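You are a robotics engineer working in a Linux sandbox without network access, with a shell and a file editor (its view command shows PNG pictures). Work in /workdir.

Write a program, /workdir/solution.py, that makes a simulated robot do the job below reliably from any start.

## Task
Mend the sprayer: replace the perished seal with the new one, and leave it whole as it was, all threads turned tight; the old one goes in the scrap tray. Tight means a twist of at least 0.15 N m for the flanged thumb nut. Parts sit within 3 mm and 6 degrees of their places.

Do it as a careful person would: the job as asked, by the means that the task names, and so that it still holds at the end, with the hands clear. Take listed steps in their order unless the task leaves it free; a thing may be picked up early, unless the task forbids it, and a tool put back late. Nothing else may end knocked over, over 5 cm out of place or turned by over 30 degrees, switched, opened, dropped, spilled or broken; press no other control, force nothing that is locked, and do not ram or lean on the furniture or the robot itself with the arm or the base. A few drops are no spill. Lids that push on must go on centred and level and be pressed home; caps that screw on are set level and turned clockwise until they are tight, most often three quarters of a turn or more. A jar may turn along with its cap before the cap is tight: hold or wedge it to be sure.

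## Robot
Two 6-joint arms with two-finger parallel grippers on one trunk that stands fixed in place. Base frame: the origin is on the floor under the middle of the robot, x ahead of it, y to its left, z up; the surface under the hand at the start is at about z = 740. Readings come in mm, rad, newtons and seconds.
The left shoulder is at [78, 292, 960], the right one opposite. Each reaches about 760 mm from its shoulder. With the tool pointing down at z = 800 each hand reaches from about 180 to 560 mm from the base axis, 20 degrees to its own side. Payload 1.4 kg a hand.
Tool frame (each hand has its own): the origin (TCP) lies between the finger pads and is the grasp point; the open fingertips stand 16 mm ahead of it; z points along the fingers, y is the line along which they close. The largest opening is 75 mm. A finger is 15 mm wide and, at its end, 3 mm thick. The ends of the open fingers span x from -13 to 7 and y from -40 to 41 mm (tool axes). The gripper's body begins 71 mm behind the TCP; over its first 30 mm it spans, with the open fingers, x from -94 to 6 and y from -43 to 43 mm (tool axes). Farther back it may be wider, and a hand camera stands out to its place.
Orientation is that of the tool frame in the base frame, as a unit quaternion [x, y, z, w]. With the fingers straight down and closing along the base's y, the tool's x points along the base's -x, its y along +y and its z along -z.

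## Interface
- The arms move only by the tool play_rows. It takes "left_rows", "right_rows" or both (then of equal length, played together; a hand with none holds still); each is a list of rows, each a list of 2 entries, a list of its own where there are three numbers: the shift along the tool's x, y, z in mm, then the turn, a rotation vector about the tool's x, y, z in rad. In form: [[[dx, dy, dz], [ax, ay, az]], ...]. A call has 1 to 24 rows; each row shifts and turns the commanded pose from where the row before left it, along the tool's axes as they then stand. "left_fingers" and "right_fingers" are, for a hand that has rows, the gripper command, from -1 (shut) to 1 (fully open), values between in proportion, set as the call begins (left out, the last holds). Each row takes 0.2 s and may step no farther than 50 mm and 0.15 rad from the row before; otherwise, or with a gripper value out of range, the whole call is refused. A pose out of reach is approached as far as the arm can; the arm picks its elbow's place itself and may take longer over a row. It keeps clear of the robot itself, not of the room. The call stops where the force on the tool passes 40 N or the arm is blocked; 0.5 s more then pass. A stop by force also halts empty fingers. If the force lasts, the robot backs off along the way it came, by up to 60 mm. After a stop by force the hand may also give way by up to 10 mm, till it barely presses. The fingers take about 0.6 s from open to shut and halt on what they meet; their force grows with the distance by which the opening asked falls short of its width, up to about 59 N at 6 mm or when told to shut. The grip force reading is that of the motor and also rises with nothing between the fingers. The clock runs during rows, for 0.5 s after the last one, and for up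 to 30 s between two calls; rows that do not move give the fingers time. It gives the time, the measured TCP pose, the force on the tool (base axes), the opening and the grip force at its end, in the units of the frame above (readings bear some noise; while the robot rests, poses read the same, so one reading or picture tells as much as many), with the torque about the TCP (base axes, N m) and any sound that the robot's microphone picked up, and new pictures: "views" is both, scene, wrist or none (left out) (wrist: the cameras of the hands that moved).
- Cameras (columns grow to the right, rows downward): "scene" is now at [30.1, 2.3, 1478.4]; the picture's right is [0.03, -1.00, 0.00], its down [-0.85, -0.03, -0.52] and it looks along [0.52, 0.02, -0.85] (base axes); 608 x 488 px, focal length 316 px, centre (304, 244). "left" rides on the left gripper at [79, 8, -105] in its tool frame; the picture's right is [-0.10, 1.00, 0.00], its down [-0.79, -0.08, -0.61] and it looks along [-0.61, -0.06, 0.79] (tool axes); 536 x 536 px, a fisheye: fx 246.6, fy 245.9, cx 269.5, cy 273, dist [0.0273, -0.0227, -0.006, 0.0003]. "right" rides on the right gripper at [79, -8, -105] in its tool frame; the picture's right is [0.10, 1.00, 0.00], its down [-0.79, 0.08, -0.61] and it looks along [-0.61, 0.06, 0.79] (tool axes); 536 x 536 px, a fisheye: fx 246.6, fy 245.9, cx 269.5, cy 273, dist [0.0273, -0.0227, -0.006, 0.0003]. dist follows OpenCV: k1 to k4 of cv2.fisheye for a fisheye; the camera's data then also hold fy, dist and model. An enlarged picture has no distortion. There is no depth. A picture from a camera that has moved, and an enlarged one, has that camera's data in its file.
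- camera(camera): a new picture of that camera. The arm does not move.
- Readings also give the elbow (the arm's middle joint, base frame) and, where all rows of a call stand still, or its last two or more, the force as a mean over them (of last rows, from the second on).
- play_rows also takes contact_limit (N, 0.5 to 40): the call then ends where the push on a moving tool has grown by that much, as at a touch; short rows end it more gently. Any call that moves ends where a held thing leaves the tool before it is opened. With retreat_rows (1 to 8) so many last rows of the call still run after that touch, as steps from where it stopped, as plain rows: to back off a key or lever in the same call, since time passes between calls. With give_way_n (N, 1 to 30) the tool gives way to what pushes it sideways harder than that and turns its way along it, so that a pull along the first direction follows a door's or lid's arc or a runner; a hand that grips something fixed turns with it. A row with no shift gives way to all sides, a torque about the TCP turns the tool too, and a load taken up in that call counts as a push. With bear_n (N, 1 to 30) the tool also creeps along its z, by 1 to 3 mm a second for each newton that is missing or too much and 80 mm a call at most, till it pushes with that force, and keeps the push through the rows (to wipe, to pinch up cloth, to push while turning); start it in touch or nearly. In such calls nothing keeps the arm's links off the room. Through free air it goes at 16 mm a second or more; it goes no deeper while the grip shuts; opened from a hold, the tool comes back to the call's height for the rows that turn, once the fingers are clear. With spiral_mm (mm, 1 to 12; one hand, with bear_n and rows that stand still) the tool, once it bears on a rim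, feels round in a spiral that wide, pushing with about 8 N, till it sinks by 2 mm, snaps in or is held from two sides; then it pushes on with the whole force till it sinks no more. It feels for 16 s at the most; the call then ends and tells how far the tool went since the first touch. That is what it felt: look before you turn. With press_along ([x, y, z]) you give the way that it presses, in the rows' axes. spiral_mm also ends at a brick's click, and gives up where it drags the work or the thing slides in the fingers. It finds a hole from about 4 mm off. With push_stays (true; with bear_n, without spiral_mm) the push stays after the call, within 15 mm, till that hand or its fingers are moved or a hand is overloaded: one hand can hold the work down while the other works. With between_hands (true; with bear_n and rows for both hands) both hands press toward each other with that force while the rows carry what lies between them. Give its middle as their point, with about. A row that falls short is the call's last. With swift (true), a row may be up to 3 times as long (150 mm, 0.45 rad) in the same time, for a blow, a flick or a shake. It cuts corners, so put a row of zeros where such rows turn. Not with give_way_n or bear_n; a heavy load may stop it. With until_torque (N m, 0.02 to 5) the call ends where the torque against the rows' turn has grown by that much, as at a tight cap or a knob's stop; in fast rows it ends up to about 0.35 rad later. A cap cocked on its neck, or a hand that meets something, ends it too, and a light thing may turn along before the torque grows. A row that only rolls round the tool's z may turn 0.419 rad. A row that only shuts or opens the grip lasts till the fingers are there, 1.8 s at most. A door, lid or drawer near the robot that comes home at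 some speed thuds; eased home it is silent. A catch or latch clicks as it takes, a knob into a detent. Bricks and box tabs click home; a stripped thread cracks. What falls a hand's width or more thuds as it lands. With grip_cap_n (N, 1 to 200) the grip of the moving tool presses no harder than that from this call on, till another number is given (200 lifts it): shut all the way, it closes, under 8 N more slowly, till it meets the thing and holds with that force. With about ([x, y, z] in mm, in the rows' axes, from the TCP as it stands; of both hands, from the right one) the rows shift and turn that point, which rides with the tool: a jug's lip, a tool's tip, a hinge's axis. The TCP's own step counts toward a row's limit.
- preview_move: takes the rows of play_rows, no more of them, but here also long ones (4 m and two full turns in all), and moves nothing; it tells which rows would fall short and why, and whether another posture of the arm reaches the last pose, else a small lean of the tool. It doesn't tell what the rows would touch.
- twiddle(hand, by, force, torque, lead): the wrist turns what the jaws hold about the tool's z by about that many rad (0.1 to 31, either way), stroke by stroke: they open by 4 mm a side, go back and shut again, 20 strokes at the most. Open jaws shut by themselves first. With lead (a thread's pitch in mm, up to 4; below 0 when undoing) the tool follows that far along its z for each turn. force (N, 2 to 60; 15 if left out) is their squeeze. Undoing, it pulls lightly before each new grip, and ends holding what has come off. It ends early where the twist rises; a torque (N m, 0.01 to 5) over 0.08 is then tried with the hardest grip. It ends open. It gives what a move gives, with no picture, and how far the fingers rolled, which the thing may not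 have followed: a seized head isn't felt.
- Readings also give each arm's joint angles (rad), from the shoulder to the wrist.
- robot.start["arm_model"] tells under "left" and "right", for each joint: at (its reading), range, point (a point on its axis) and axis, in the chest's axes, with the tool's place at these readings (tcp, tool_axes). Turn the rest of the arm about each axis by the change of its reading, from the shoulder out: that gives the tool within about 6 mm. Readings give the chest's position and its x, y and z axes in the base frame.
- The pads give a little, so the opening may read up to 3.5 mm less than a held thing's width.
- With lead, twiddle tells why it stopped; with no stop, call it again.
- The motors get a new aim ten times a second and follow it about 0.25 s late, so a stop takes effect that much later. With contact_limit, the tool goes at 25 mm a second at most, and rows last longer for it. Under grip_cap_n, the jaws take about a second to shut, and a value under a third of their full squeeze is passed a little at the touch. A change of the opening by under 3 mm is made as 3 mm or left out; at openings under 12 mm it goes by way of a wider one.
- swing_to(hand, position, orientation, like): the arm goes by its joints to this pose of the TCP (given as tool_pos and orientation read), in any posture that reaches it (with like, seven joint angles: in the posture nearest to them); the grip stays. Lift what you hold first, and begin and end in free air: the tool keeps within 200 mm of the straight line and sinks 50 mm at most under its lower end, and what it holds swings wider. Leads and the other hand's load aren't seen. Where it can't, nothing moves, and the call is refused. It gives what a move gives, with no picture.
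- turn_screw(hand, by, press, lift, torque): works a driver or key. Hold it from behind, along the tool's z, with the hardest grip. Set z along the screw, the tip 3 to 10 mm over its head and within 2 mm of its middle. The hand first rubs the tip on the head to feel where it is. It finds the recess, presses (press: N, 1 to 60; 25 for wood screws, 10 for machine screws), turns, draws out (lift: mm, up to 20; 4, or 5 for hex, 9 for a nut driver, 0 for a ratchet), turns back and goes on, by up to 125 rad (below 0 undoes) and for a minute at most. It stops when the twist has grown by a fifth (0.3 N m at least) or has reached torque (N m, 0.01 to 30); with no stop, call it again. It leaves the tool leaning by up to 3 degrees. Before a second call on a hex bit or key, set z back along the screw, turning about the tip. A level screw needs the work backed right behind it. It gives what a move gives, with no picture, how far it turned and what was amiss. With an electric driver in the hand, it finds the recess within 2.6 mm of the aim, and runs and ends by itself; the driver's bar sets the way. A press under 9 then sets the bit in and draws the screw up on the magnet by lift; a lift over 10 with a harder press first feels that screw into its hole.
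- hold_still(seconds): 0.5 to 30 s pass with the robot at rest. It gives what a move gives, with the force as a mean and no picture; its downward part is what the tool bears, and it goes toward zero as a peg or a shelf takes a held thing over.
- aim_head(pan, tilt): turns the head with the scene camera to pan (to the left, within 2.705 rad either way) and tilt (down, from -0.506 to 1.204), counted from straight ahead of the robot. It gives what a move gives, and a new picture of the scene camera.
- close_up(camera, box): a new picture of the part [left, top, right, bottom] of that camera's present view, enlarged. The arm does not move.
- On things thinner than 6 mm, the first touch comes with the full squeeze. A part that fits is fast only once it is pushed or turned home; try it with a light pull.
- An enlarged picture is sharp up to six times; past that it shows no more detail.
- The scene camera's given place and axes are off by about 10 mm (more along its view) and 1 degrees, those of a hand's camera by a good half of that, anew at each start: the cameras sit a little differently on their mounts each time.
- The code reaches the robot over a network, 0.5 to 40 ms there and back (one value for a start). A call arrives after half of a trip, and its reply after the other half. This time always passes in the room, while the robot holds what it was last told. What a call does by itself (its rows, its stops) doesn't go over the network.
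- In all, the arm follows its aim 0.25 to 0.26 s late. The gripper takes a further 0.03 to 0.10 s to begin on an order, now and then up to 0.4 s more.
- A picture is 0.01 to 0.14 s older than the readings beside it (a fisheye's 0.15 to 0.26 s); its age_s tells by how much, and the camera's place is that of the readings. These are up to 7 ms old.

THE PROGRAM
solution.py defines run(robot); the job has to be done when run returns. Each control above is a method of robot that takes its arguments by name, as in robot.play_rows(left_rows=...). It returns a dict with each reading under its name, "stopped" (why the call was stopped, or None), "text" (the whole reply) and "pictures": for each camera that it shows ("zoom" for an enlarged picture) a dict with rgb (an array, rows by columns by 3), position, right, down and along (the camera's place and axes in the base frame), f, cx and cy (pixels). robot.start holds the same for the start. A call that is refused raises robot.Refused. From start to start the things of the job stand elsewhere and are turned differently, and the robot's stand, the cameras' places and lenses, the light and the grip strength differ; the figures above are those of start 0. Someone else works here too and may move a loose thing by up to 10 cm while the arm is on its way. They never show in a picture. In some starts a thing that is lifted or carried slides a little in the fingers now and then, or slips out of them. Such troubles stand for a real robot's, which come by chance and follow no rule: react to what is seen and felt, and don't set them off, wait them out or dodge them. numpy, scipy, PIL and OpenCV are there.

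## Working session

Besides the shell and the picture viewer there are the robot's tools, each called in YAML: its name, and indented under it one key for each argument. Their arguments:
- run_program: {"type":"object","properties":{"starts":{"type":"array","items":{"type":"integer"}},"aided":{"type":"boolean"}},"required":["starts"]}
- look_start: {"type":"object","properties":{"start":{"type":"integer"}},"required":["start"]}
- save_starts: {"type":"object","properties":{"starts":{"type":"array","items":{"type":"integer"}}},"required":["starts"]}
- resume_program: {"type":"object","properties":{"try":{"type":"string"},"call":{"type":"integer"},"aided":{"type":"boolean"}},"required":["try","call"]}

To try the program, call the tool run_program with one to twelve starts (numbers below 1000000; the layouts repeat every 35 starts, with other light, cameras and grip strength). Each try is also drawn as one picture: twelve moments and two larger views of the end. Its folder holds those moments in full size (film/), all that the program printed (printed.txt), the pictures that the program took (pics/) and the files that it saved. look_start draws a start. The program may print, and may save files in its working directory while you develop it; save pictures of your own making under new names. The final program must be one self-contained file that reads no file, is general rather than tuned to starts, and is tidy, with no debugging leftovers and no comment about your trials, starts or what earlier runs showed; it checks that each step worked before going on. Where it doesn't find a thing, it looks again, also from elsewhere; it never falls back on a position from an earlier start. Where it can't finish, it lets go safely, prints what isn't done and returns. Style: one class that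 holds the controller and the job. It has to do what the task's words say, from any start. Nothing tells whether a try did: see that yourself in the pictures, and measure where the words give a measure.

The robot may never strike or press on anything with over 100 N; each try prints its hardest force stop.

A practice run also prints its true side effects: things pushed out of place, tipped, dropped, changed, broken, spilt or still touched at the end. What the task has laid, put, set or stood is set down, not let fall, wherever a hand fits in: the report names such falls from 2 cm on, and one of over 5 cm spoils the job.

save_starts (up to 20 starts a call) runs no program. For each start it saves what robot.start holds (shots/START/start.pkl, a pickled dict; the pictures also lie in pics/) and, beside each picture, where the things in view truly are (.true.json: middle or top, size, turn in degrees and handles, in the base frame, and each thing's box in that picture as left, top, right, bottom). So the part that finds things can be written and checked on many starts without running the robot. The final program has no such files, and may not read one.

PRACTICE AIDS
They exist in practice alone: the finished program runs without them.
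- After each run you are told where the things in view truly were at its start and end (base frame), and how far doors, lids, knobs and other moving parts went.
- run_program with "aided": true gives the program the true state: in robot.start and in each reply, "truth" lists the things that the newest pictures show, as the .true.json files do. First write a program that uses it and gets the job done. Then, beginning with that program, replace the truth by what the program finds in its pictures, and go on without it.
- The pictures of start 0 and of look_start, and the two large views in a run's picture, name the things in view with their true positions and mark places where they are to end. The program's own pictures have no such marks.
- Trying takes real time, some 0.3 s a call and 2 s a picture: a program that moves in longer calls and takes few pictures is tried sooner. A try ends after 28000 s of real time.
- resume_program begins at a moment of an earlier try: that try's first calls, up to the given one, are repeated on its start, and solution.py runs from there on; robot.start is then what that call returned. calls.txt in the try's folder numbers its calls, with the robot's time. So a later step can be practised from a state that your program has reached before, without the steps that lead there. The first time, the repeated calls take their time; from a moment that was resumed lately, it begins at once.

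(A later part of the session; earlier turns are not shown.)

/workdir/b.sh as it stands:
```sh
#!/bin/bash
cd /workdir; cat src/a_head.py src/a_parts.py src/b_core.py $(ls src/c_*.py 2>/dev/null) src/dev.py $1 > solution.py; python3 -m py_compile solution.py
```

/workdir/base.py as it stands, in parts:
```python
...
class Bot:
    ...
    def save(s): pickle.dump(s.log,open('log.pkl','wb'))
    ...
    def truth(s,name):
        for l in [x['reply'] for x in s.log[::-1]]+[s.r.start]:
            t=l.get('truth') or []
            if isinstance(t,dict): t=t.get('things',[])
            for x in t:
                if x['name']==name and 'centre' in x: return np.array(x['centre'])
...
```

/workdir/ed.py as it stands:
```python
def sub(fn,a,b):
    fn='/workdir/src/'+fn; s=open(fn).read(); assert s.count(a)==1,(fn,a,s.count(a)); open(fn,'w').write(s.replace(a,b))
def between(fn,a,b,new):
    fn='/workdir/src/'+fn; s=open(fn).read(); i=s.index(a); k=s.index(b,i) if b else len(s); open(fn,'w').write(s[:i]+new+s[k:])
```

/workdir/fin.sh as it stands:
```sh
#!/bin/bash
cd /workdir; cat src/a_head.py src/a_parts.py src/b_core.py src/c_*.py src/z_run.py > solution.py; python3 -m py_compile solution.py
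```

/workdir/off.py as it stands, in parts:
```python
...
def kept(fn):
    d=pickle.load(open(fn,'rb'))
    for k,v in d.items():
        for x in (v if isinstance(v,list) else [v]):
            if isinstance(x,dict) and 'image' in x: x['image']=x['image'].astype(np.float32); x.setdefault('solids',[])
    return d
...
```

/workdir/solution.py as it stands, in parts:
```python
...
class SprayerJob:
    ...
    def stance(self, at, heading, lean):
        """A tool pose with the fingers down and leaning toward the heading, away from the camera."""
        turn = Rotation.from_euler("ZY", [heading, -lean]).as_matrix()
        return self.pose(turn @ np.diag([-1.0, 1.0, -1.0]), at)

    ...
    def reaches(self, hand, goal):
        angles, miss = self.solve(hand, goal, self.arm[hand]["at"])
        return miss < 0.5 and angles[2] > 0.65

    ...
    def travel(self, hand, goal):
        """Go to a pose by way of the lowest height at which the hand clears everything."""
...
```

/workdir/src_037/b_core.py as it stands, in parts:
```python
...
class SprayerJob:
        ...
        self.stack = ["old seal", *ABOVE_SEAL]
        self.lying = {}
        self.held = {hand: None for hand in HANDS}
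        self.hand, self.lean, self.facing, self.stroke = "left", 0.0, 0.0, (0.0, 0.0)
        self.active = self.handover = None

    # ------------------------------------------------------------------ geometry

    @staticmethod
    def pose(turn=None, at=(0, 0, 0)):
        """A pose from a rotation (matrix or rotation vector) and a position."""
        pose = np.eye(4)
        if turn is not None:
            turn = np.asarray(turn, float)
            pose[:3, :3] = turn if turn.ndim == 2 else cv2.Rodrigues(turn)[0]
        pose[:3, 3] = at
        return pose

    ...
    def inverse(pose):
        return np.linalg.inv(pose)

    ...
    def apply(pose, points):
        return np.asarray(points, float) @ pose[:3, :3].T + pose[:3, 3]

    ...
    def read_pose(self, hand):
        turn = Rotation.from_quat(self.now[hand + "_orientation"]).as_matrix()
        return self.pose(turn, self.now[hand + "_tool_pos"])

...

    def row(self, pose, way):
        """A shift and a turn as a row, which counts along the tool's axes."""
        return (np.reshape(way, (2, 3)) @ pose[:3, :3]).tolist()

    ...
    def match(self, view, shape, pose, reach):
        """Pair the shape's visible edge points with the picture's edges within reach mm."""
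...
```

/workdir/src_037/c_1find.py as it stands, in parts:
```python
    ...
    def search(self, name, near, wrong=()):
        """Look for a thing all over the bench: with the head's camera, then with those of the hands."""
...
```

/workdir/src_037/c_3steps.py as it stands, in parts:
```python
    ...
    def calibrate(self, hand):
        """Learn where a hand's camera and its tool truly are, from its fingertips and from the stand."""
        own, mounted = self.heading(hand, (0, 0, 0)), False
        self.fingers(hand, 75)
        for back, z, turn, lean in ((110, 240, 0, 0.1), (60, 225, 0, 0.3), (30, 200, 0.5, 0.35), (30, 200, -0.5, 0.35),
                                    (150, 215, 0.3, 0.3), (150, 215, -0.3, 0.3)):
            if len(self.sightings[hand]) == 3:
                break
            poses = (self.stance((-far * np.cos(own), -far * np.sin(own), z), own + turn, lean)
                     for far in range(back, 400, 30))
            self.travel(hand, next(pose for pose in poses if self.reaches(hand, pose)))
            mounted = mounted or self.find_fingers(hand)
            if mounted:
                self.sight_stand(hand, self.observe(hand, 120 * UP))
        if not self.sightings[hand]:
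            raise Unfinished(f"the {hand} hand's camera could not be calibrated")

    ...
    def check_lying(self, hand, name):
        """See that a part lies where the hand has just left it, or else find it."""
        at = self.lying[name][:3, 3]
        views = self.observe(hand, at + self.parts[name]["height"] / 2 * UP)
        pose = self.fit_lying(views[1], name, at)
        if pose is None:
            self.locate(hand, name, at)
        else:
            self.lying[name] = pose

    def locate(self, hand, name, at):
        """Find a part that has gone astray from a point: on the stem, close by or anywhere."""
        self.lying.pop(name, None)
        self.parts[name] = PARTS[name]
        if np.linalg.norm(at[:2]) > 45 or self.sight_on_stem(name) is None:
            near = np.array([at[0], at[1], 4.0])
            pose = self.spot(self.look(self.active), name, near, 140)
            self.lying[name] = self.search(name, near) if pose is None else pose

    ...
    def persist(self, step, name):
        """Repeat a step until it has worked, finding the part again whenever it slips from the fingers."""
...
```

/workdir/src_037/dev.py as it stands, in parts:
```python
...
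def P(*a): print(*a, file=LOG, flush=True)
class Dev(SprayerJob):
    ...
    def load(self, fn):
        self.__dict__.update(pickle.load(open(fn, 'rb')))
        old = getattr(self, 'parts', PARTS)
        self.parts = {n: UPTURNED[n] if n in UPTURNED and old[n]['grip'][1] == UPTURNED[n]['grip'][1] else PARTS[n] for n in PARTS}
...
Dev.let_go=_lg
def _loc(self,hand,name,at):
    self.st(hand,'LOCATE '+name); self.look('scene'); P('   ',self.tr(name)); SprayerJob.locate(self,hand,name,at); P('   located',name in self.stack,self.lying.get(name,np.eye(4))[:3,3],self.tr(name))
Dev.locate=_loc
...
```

```bash
cd /workdir && cat > t51.py <<'EOF'
import re,glob,pickle,numpy as np
np.set_printoptions(precision=1,suppress=True,linewidth=200)
for d in sorted(glob.glob('runs/032_*')+glob.glob('runs/037_*')):
    L=open(d+'/dbg.txt',errors='ignore').read().split('\n')
    i=next(i for i,l in enumerate(L) if 'lift_off ring' in l); n=int(re.match(r'\[\d+-(\d+)',L[i])[1])
    k=pickle.load(open(f'{d}/k/{n:04d}_obs.pkl','rb')); T=k['tool']; foot=(T@k['held'][1])[:3,3]; tip=(T@[3,0,16.3,1])[:3]
    w=[2*(v['solids'][0][2][1][0][1]-.5) for v in k['views']]
    m=re.search(r'lower.*-> (.*)',L[i+1]); lo=float(m[1]) if m else np.nan
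    print(d[5:],re.search(r'q[\d.]+',L[i-1])[0],'tips over foot %.1f'%(tip[2]-foot[2]),'lower',lo,'w',np.array(w),re.search(r'w (.*)',L[i-2])[1])
EOF
python3 t51.py; cat > t52.py <<'EOF'
from off import *
ims=[kept(f)['views'][1]['image'].clip(0,255).astype(np.uint8) for f in ('runs/037_start130/k/0146_obs.pkl','runs/037_start131/k/0138_obs.pkl','runs/037_start133/k/0152_obs.pkl')]
Image.fromarray(np.hstack(ims)).save('/tmp/a.png')
EOF
python3 t52.py
```

```text
032_start105 q0.88 tips over foot -2.0 lower 5.2 w [40. 40.] 57.0 22.0
032_start106 q0.91 tips over foot -1.5 lower 4.7 w [39.9 39.9] 57.0 21.8
032_start107 q0.85 tips over foot -1.8 lower 3.1 w [32.9 32.9] 56.9 23.9
032_start108 q0.77 tips over foot -2.4 lower 4.1 w [39.9 39.9] 57.0 22.7
032_start109 q0.88 tips over foot -2.1 lower -1.0 w [34.9 34.9] 57.1 21.1
032_start110 q0.91 tips over foot -3.9 lower 2.9 w [38.9 38.9] 56.3 22.6
032_start111 q0.89 tips over foot -2.9 lower 2.2 w [33.9 33.9] 56.3 21.5
032_start112 q0.93 tips over foot -0.7 lower 5.6 w [41.1 41.1] 56.5 21.2
032_start113 q0.89 tips over foot -2.1 lower 3.5 w [33.4 33.4] 56.4 26.0
032_start114 q0.88 tips over foot -1.6 lower 1.1 w [33.5 33.5] 56.9 24.0
032_start115 q0.88 tips over foot -1.4 lower 1.0 w [42.1 42.1] 57.2 22.0
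032_start116 q0.91 tips over foot -1.8 lower 5.3 w [37.4 37.4] 56.8 23.8
037_start127 q0.86 tips over foot -2.6 lower 8.0 w [42.4 42.4] 57.0 21.6
037_start128 q0.90 tips over foot 1.5 lower 1.6 w [33.8 33.8] 57.2 21.1
037_start129 q0.73 tips over foot 1.1 lower -0.9 w [37.2 37.2] 57.0 23.1
037_start130 q0.70 tips over foot -1.2 lower nan w [42.9 42.9] 57.0 22.4
037_start131 q0.86 tips over foot -1.7 lower nan w [34.7 34.7] 57.0 20.8
037_start132 q0.86 tips over foot -1.7 lower -0.1 w [34. 34.] 56.9 24.6
037_start133 q0.91 tips over foot -1.9 lower 4.4 w [31.5 31.5] 56.9 24.1
037_start134 q0.80 tips over foot -0.8 lower 5.8 w [33.6 33.6] 57.0 24.2
037_start135 q0.70 tips over foot -3.9 lower -0.9 w [37.6 37.6] 56.8 23.8
037_start136 q0.84 tips over foot 1.8 lower 2.2 w [34.4 34.4] 56.8 23.9
037_start137 q0.85 tips over foot -2.8 lower 3.7 w [37.8 37.8] 57.0 20.7
037_start138 q0.80 tips over foot -1.5 lower 4.5 w [42.6 42.6] 57.1 21.1
```

View /tmp/a.png

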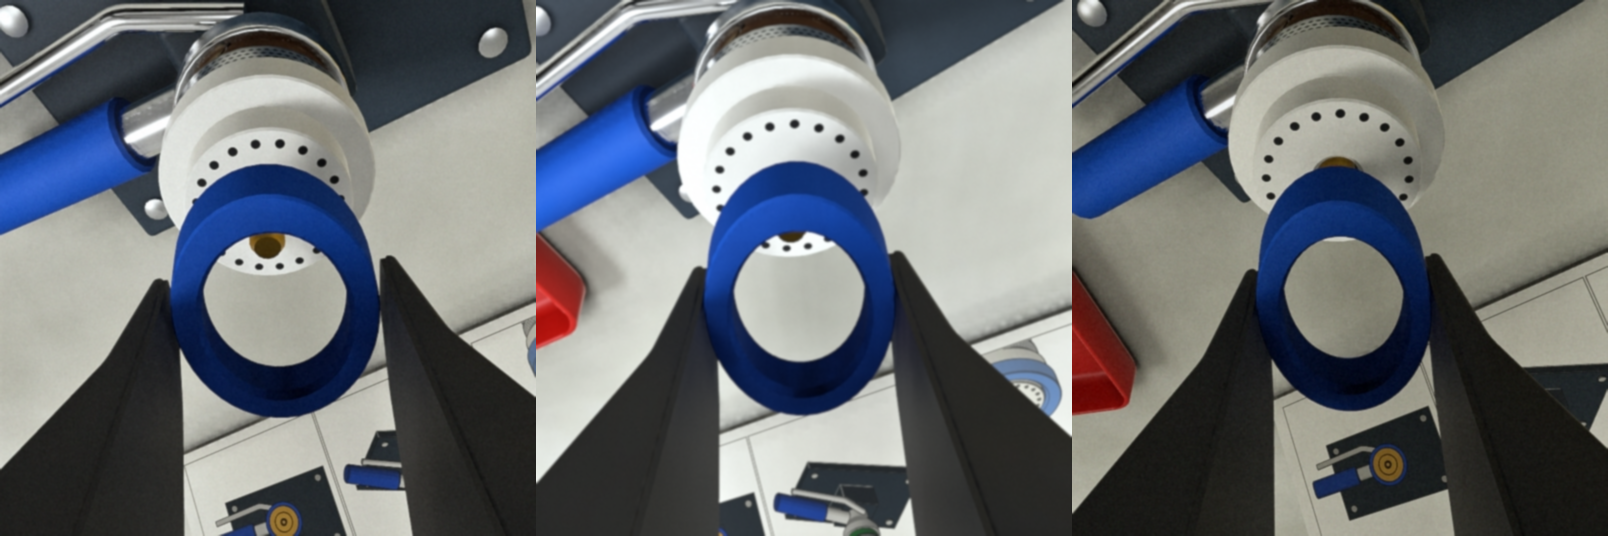

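```bash
cd /workdir && ls runs/037_start130/st01* runs/037_start131/st01*; cat e23.py; cat > e24.py <<'EOF'

class Probe(Dev):
    def play_rows(self, hand, rows, **o):
        if not self.held[hand]: return super().play_rows(hand, rows, **o)
        for i in range(0, len(rows), 3):
            try:
                ok = super().play_rows(hand, rows[i:i+3], views='wrist', **o)
            finally:
                t = self.truth['bumper ring']
                P('   t', self.now['time_s'], 'tool', self.now[hand+'_tool_pos'], 'ring in tool', self.apply(self.inverse(self.read_pose(hand)), t['centre']), 'tilt', t['tilt'], 'w', self.now[hand+'_grip_width'], self.now[hand+'_grasp_force'])
            if not ok: return False
        return True
def run(robot):
    j = Probe.__new__(Probe); j.load(open('/workdir/which.txt').read().strip()); j.robot = robot; j.now = robot.start
    j.persist(j.remove, 'ring')
EOF
./b.sh e24.py; echo /workdir/runs/037_start131/st0124_remove.pkl > which.txt
```

```text
runs/037_start130/st0131_remove.pkl
runs/037_start130/st0155_remove.pkl
runs/037_start130/st0179_remove.pkl
runs/037_start131/st0124_remove.pkl
runs/037_start131/st0148_remove.pkl
runs/037_start131/st0177_remove.pkl
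def run(robot):
    j=resume(robot,'/workdir/runs/034_start119/st0459_drop.pkl'); j.n+=3; j.aim[j.active]=j.joints(j.active); first=[1]
    def step(name):
        if first: first.pop(); raise Dropped
        return j.mount_part(name)
    try:
        j.persist(step,j.held[j.active][0])
    except Exception:
        P(traceback.format_exc())
    j.state()
```

resume_program:
  try: "037_start131"
  call: 124
  aided: true

```text
start 131: the program ran to its end; ended at 311 s after 38 calls; force stops 0; side effects: none; picture: runs/038_start131/film.png
truly, at the start (base frame, mm): new seal middle [416.0, 394.0, 753.0], turned -167.0 degrees; gauze strainer middle [415.0, 111.0, 838.0], turned -90.0 degrees; spray face middle [415.0, 111.0, 854.0], turned -90.0 degrees; bumper ring middle [415.0, 111.0, 859.0], turned -90.0 degrees; flanged thumb nut middle [415.0, 111.0, 874.0], turned -90.0 degrees; perished seal middle [415.0, 111.0, 827.0], turned -90.0 degrees; scrap tray top [412.0, -102.0, 744.0], turned 85.0 degrees; scrap tray middle [412.0, -102.0, 755.0], turned -95.0 degrees; yellow spares board middle [404.0, 380.0, 744.0], turned -103.0 degrees; spray valve stand middle [415.0, 90.0, 809.0], turned -90.0 degrees
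truly, at the end (base frame, mm): bumper ring middle [278.0, -24.0, 745.0], turned -158.0 degrees; flanged thumb nut middle [311.0, 35.0, 750.0], turned 158.0 degrees; scrap tray top [412.0, -102.0, 744.0], turned 85.0 degrees; scrap tray middle [412.0, -102.0, 755.0], turned -95.0 degrees; spray valve stand middle [415.0, 90.0, 809.0], turned -90.0 degrees; green water glass middle [452.0, -584.0, 784.0], turned 90.0 degrees; red coffee beaker middle [452.0, -664.0, 782.0], turned 90.0 degrees; red coffee beaker middle [550.0, -584.0, 782.0], turned 90.0 degrees; yellow spares board middle [404.0, 380.0, 744.0], turned -103.0 degrees; leaflet middle [718.0, 46.0, 873.0], turned -94.0 degrees; white drip tray middle [550.0, -664.0, 746.0], turned -90.0 degrees
```

```bash
cd /workdir && cat runs/038_start131/dbg.txt | cut -c1-200; echo /workdir/runs/037_start130/st0131_remove.pkl > which.txt
```

```text
state st0124_remove.pkl at call 124
choose left 0.18 [-2.09  1.11] -0.49 stem [386.38 107.26 740.  ]
   [129] fit ring q0.88 (array([  4.73,   1.5 , 111.36]), array([-0.17,  0.05])) guess [  0.   0. 114.] true [0.0, 0.0, 114.0] tilt 0 yaw -90.0
   [129] stand l True n13 q0.85 [-4.44 -1.65  2.48 -0.02 -0.   -0.02] trim [-1.26  0.22  1.08]
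[124-129 t270.8] sight_on_stem ring -> [0.1, -0.0, 113.8]
[132 t287.0] fingers 0 25 l [ -1.32   0.3  119.17] lag [  3.   3.  20. -14.   6.   4.] F [0.0, 0.3, 0.1] T [-0.03, -0.01, 0.01] w 56.8 20.7
   t 289.2 tool [414.6, 106.7, 891.5] ring in tool [3.51 5.12 5.65] tilt 1 w 35.5 13.3
   t 290.2 tool [414.5, 106.5, 907.9] ring in tool [3.37 5.34 5.04] tilt 0 w 33.0 20.7
   [136] fit ring q0.89 (array([  0.06,  -0.09, 159.69]), array([0.66, 0.72])) guess [  0.74   0.49 154.84] true [1.0, 1.0, 157.0] tilt 0 yaw -89.0
[132-136 t290.2] lift_off ring 105.83 . -> True
   t 292.7 tool [415.7, 105.7, 923.3] ring in tool [3.55 5.07 5.43] tilt 0 w 33.0 21.1
   t 293.8 tool [402.0, 91.7, 922.7] ring in tool [3.9  7.36 5.72] tilt 1 w 33.0 21.5
   t 294.9 tool [365.2, 55.6, 923.3] ring in tool [6.68 8.88 5.7 ] tilt 1 w 33.0 20.7
   t 296.1 tool [319.7, 11.3, 922.3] ring in tool [11.    8.87  7.78] tilt 1 w 33.0 20.6
   t 297.2 tool [283.3, -24.6, 925.6] ring in tool [14.39  7.79  7.41] tilt 1 w 33.0 20.7
   t 298.4 tool [269.2, -38.5, 925.2] ring in tool [15.51  7.32  7.71] tilt 1 w 33.0 21.3
   t 299.5 tool [268.0, -37.7, 887.3] ring in tool [15.52  7.43  6.85] tilt 1 w 33.0 20.6
   t 300.6 tool [267.7, -37.1, 813.5] ring in tool [15.08  7.82  7.13] tilt 1 w 33.0 20.1
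   t 301.7 tool [267.7, -38.1, 775.7] ring in tool [16.11  7.59  7.07] tilt 1 w 33.0 20.6
   t 302.9 tool [269.3, -38.9, 769.9] ring in tool [15.83  7.09  7.32] tilt 1 w 33.0 20.8
   t 303.6 tool [269.2, -38.6, 768.6] ring in tool [15.49  7.25  7.1 ] tilt 1 w 33.0 20.3
   t 304.8 tool [268.2, -38.6, 763.6] ring in tool [15.71  8.18  7.06] tilt 1 w 33.0 20.6
   t 305.7 tool [267.9, -38.4, 762.1] ring in tool [16.19  7.35  6.44] tilt 1 w 33.0 20.2
   t 306.8 tool [268.8, -37.6, 762.2] ring in tool [15.28  6.67  6.73] tilt 1 w 33.0 20.4
   t 307.6 tool [268.7, -37.6, 762.1] ring in tool [15.27  6.77  6.63] tilt 1 w 33.0 20.5
   t 308.3 tool [267.7, -36.6, 763.3] ring in tool [15.7   7.77  7.83] tilt 1 w 33.0 20.6
[151-158 t308.3] lower left . . -> 6.6
[141-160 t311.2] set_down left [-140.0, -140.0, 0.0] -1.76 -> True
   [162] fit ring q1.00 (array([-139.71, -137.11,    4.94]), array([-0.05,  0.67])) guess [-140.59 -138.11    0.  ] true [-137.0, -135.0, 0.0] tilt 0 yaw -158.0
[124-162 t311.2] remove ring -> True
```

resume_program:
  try: "037_start130"
  call: 131
  aided: true

```text
start 130: the program ran to its end; ended at 298 s after 38 calls; force stops 0; side effects: none; picture: runs/039_start130/film.png
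truly, at the start (base frame, mm): new seal middle [427.0, 389.0, 753.0], turned 16.0 degrees; gauze strainer middle [415.0, 161.0, 838.0], turned -90.0 degrees; spray face middle [415.0, 161.0, 854.0], turned -90.0 degrees; bumper ring middle [415.0, 161.0, 859.0], turned -90.0 degrees; flanged thumb nut middle [415.0, 161.0, 874.0], turned -90.0 degrees; perished seal middle [415.0, 161.0, 827.0], turned -90.0 degrees; scrap tray top [382.0, -150.0, 744.0], turned 117.0 degrees; scrap tray middle [382.0, -150.0, 755.0], turned -63.0 degrees; green water glass middle [452.0, -534.0, 784.0], turned 90.0 degrees; red coffee beaker middle [550.0, -534.0, 782.0], turned 90.0 degrees; spray valve stand middle [415.0, 140.0, 809.0], turned -90.0 degrees; red coffee beaker middle [452.0, -614.0, 782.0], turned 90.0 degrees; yellow spares board middle [447.0, 396.0, 744.0], turned -85.0 degrees; amber water glass middle [648.0, -534.0, 781.0], turned 90.0 degrees; white drip tray middle [550.0, -614.0, 746.0], turned -90.0 degrees
truly, at the end (base frame, mm): new seal middle [427.0, 389.0, 753.0], turned 16.0 degrees; bumper ring middle [316.0, -32.0, 745.0], turned -134.0 degrees; flanged thumb nut middle [311.0, 33.0, 750.0], turned 173.0 degrees; scrap tray top [382.0, -150.0, 744.0], turned 117.0 degrees; scrap tray middle [382.0, -150.0, 755.0], turned -63.0 degrees; spray valve stand middle [415.0, 140.0, 809.0], turned -90.0 degrees; green water glass middle [452.0, -534.0, 784.0], turned 90.0 degrees; red coffee beaker middle [452.0, -614.0, 782.0], turned 90.0 degrees; red coffee beaker middle [550.0, -534.0, 782.0], turned 90.0 degrees; white drip tray middle [550.0, -614.0, 746.0], turned -90.0 degrees; amber water glass middle [648.0, -534.0, 781.0], turned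 90.0 degrees; leaflet middle [704.0, 197.0, 873.0], turned -84.0 degrees; yellow spares board middle [447.0, 396.0, 744.0], turned -85.0 degrees
```

```bash
cd /workdir && cat runs/039_start130/dbg.txt | cut -c1-200; sed -n 143,153p runs/037_start130/calls.txt;  sed -n 135,147p runs/037_start131/calls.txt
```

```text
state st0131_remove.pkl at call 131
choose left 0.18 [-1.97  1.23] -0.37 stem [430.69 166.52 740.  ]
   [136] fit ring q0.91 (array([  2.91,   2.71, 112.72]), array([-0.1 ,  0.08])) guess [  0.   0. 114.] true [0.0, 0.0, 114.0] tilt 0 yaw -90.0
   [136] stand l True n13 q0.88 [-2.68 -2.84  1.25  0.01  0.02 -0.02] trim [-0.68 -0.61  0.47]
[131-136 t259.4] sight_on_stem ring -> [0.0, 0.0, 114.0]
[142 t275.4] fingers 0 25 l [ -1.31   0.59 121.31] lag [ 1.  4.  2. -9. -4.  3.] F [1.2, -0.5, 1.7] T [-0.03, -0.01, 0.03] w 57.4 22.1
   t 277.1 tool [415.6, 165.1, 892.6] ring in tool [ 0.76 -3.01  8.62] tilt 0 w 39.5 5.0
   t 278.2 tool [414.5, 164.8, 906.1] ring in tool [ 1.17 -1.77  9.04] tilt 0 w 33.1 17.6
   [146] fit ring q0.87 (array([  0.24,  -0.42, 151.62]), array([-0.56,  0.18])) guess [ -1.45   0.7  153.59] true [0.0, 2.0, 152.0] tilt 0 yaw -90.0
[142-146 t278.2] lift_off ring 105.96 . -> True
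   t 280.1 tool [414.2, 165.4, 921.7] ring in tool [ 0.73 -2.2   9.72] tilt 0 w 32.3 20.7
   t 281.4 tool [398.9, 137.0, 922.9] ring in tool [ 0.42 -1.61  9.96] tilt 1 w 32.3 20.9
   t 283.2 tool [365.8, 66.7, 920.0] ring in tool [ 0.75 -2.34 14.07] tilt 0 w 35.7 23.0
   t 284.6 tool [331.8, -3.1, 920.2] ring in tool [ 0.73 -2.87 15.3 ] tilt 0 w 32.7 20.4
   t 285.7 tool [318.1, -31.3, 919.8] ring in tool [ 0.3  -1.95 15.95] tilt 0 w 32.7 21.0
   t 286.9 tool [318.3, -32.1, 883.1] ring in tool [ 0.22 -2.25 15.26] tilt 0 w 32.7 20.4
   t 288.0 tool [317.4, -31.8, 810.0] ring in tool [ 0.9  -2.01 15.07] tilt 0 w 32.7 20.2
   t 289.2 tool [317.8, -31.9, 771.9] ring in tool [ 0.71 -1.47 14.98] tilt 0 w 32.7 20.5
   t 290.3 tool [317.9, -31.3, 763.4] ring in tool [ 1.19 -1.41 15.41] tilt 0 w 32.7 20.8
   t 291.1 tool [317.7, -30.5, 762.3] ring in tool [ 0.79 -2.46 15.38] tilt 0 w 32.7 20.8
   t 292.3 tool [317.3, -30.0, 760.0] ring in tool [ 0.96 -1.89 15.04] tilt 0 w 32.7 20.9
   t 293.0 tool [317.4, -29.9, 760.1] ring in tool [ 0.93 -2.02 15.15] tilt 0 w 32.7 21.1
   t 294.2 tool [317.2, -30.1, 759.9] ring in tool [ 1.03 -1.74 14.93] tilt 0 w 32.7 20.8
   t 294.9 tool [317.2, -30.1, 759.9] ring in tool [ 1.03 -1.74 14.93] tilt 0 w 32.7 21.1
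   t 295.7 tool [317.2, -29.6, 760.5] ring in tool [ 0.64 -1.98 15.59] tilt 0 w 32.7 20.9
[158-165 t295.7] lower left . . -> 5.5
[149-167 t298.4] set_down left [-100.0, -200.0, 0.0] -1.07 -> True
   [169] fit ring q1.00 (array([-100.94, -196.62,    3.  ]), array([0.14, 0.71])) guess [-101.37 -198.23    0.  ] true [-99.0, -193.0, 0.0] tilt 0 yaw -134.0
[131-169 t298.4] remove ring -> True
143 277.2 s play_rows
144 278.7 s play_rows
145 278.8 s camera
146 278.8 s close_up
147 279.2 s camera
148 279.3 s preview_move
149 279.4 s preview_move
150 279.5 s preview_move
151 283.0 s play_rows
152 283.9 s play_rows
153 285.3 s play_rows
135 287.2 s play_rows
136 289.6 s play_rows
137 289.6 s camera
138 289.6 s close_up
139 290.1 s camera
140 290.2 s preview_move
141 290.2 s preview_move
142 290.2 s preview_move
143 290.3 s preview_move
144 290.3 s preview_move
145 294.2 s play_rows
146 295.6 s play_rows
147 295.6 s camera
```

```bash
cd /workdir && python3 - <<'EOF'
from ed import *
sub('c_3steps.py',"""            if len(self.sightings[hand]) == 3:
                break
            poses = (self.stance((-far * np.cos(own), -far * np.sin(own), z), own + turn, lean)
                     for far in range(back, 400, 30))
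            self.travel(hand, next(pose for pose in poses if self.reaches(hand, pose)))
""","""            poses = (self.stance((-far * np.cos(own), -far * np.sin(own), z), own + turn, lean)
                     for far in range(back, 400, 30))
            pose = next((pose for pose in poses if self.reaches(hand, pose)), None)
            if pose is None or len(self.sightings[hand]) == 3:
                continue
            self.travel(hand, pose)
""")
EOF
./fin.sh; awk 'length>120' solution.py; wc -l solution.py; python3 - <<'EOF'
import ast,re
s=open('/workdir/solution.py').read(); t=ast.parse(s)
names=[n.name for n in ast.walk(t) if isinstance(n,ast.FunctionDef)]+[x.id for n in t.body if isinstance(n,ast.Assign) for x in n.targets]
print('unused',[n for n in names if len(re.findall(r'\b'+n+r'\b',s))<2])
cls=[n for n in t.body if isinstance(n,ast.ClassDef)][-1]
print('methods unused',[f.name for f in cls.body if isinstance(f,ast.FunctionDef) and '.'+f.name not in s])
for f in cls.body:
    if isinstance(f,ast.FunctionDef):
        st={n.id for n in ast.walk(f) if isinstance(n,ast.Name) and isinstance(n.ctx,ast.Store)}|{a.arg for a in f.args.args}
        ld={n.id for n in ast.walk(f) if isinstance(n,ast.Name) and isinstance(n.ctx,ast.Load)}
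        if st-ld-{'_'}: print(f.name,st-ld-{'_'})
print(re.findall(r'.*(?:print|open\(|truth|pickle).*',s))
EOF
sed -n 1,40p solution.py; sed -n 72,95p solution.py
```

```text
1506 solution.py
unused ['__init__']
methods unused ['__init__']
row {'self'}
locate {'hand'}
['            print("The sprayer is mended and the old seal lies in the scrap tray.")', '            print(f"Stopped: {trouble}. Not done: {\', \'.join(step[2] for step in steps) or \'clear the hands\'}.")']
"""Mend the sprayer: strip the valve, scrap the perished seal, rebuild it on the new one.

Lengths are in mm and poses are 4 x 4 matrices. The bench frame has its origin on the
table under the valve's stem, z up and -y along the valve's handle.
"""
from contextlib import suppress

import cv2
import numpy as np
from scipy.optimize import least_squares
from scipy.spatial.transform import Rotation

UP = np.array([0.0, 0.0, 1.0])
STILL = [[0, 0, 0], [0, 0, 0]]
HANDS = ("left", "right")
SIDE = {"left": 1, "right": -1}
JOINTS = [0, 1, 3, 4, 5, 6]
TABLE_Z = 740.0
PLATFORM_X = 180.0
STEM_TOP = 139.0
THREAD_TOP = 131.3
PITCH = 1.25
TIGHT = 0.3
HARD_GRIP = 55
ABOVE_SEAL = ("strainer", "face", "ring", "nut")
PLATE = (55.0, 85.1)
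FINGER_OUTLINE = (
    ([(7, 39.0, 12.6), (7, 39.73, 10.22), (7, 40.84, 4.12), (7, 42.37, -4.32), (7, 43.81, -11.98)], 2.0),
    ([(7, 38.0, 13.4), (7, 38.8, 13.4)], 0.2),
    ([(3.6, 37.5, 16.2), (-4.5, 37.5, 16.25)], 1.0),
    ([(-6.6, 37.5, 15.5), (-12.55, 37.5, 9.12), (-18.87, 37.5, 2.11), (-22.9, 37.5, -3.66)], 1.5),
)
PINCH = np.array([1.0, 0.0, 13.0])
FINGERTIP = np.array([3.0, 0.0, 16.3])
CAMERA = np.array([79.0, 0.0, -105.0])

# Heights count from a part's foot. seat: where the foot belongs on the stem. circles: edges, as
# (radius, height). tubes: the body, as (inner, outer, bottom, top). patch: a circle on which it
# has its tint, log(red / green) and log(blue / green). grip: the fingertips' height, the width
# there and the squeeze. least: the smallest opening that this grip may read.
        circles=[(23.5, 19.8), (23.5, 17.6), (4.3, 19.1), (5.24, 20)],
        tubes=[(4.3, 23.5, 17.6, 19.8), (4.3, 14, 0.4, 18.5)]),
}
VALVE_TUBES = [(-1, 25, 62, 82), (-1, 15, 45, 63), (-1, 4.45, 81, 125), (-1, 3.4, 124, STEM_TOP)]
BARE_TINTS = {0.0: (0.02, -0.08), 8.0: (0.17, -1.33)}


class Unfinished(Exception):
    """A step could not be done."""


class Dropped(Exception):
    """The held part has left the fingers."""


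class SprayerJob:
    """The controller of both arms, their cameras and the job."""

    def __init__(self, robot):
        self.robot = robot
        self.now = robot.start
        chest = self.pose(np.array(self.now["chest axes"]).T, self.now["chest position"])
        self.arm = {hand: self.arm_model(self.now["arm_model"][hand], chest) for hand in HANDS}
        self.room = self.pose(at=(0, 0, -TABLE_Z))
```

```bash
cd /workdir && python3 - <<'EOF'
from ed import *
sub('b_core.py','''    def row(self, pose, way):''','''    @staticmethod
    def row(pose, way):''')
s=open('src/c_3steps.py').read()
s=s.replace('def locate(self, hand, name, at)','def locate(self, name, at)').replace('self.locate(hand, name,','self.locate(name,')
open('src/c_3steps.py','w').write(s)
s=open('src/dev.py').read()
s=s.replace("def _loc(self,hand,name,at):\n    self.st(hand,","def _loc(self,name,at):\n    self.st(self.active,").replace('SprayerJob.locate(self,hand,name,at)','SprayerJob.locate(self,name,at)')
open('src/dev.py','w').write(s)
sub('a_head.py','JOINTS = [0, 1, 3, 4, 5, 6]','JOINTS = [0, 1, 3, 4, 5, 6]  # of the seven readings, those that move')
sub('a_head.py','PLATFORM_X = 180.0',"PLATFORM_X = 180.0  # the front edge of the robot's own platform")
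sub('a_head.py','THREAD_TOP = 131.3',"THREAD_TOP = 131.3  # the height of the nut's foot as its thread takes")
sub('a_head.py','TIGHT = 0.3',"TIGHT = 0.3  # N m: twice what is asked, as the joints' friction shows in the reading")
sub('a_parts.py','''PLATE = (55.0, 85.1)
''','''PLATE = (55.0, 85.1)  # half sizes of the stand's foot

# In the tool's frame: the edges of an open finger (corners, spacing of points), the point where
# the fingers pinch, their end, and the hand's camera.
''')
sub('a_parts.py','BARE_TINTS = {0.0: (0.02, -0.08), 8.0: (0.17, -1.33)}','BARE_TINTS = {0.0: (0.02, -0.08), 8.0: (0.17, -1.33)}  # the table and the spares board, by height')
EOF
grep -n "locate(" src/*.py; ./fin.sh; awk 'length>120' solution.py; md5sum solution.py; cp solution.py final_040.py; rm -rf src_040; cp -r src src_040
```

```text
src/c_3steps.py:168:            self.locate(name, at)
src/c_3steps.py:172:    def locate(self, name, at):
src/c_3steps.py:303:                return self.locate(name, np.zeros(3))
src/c_3steps.py:483:                self.locate(name, at)
src/dev.py:87:    self.st(self.active,'LOCATE '+name); self.look('scene'); P('   ',self.tr(name)); SprayerJob.locate(self,name,at); P('   located',name in self.stack,self.lying.get(name,np.eye(4))[:3,3],self.tr(name))
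749794dcaa7e79d015fff4ec719e0a2d  solution.py
```

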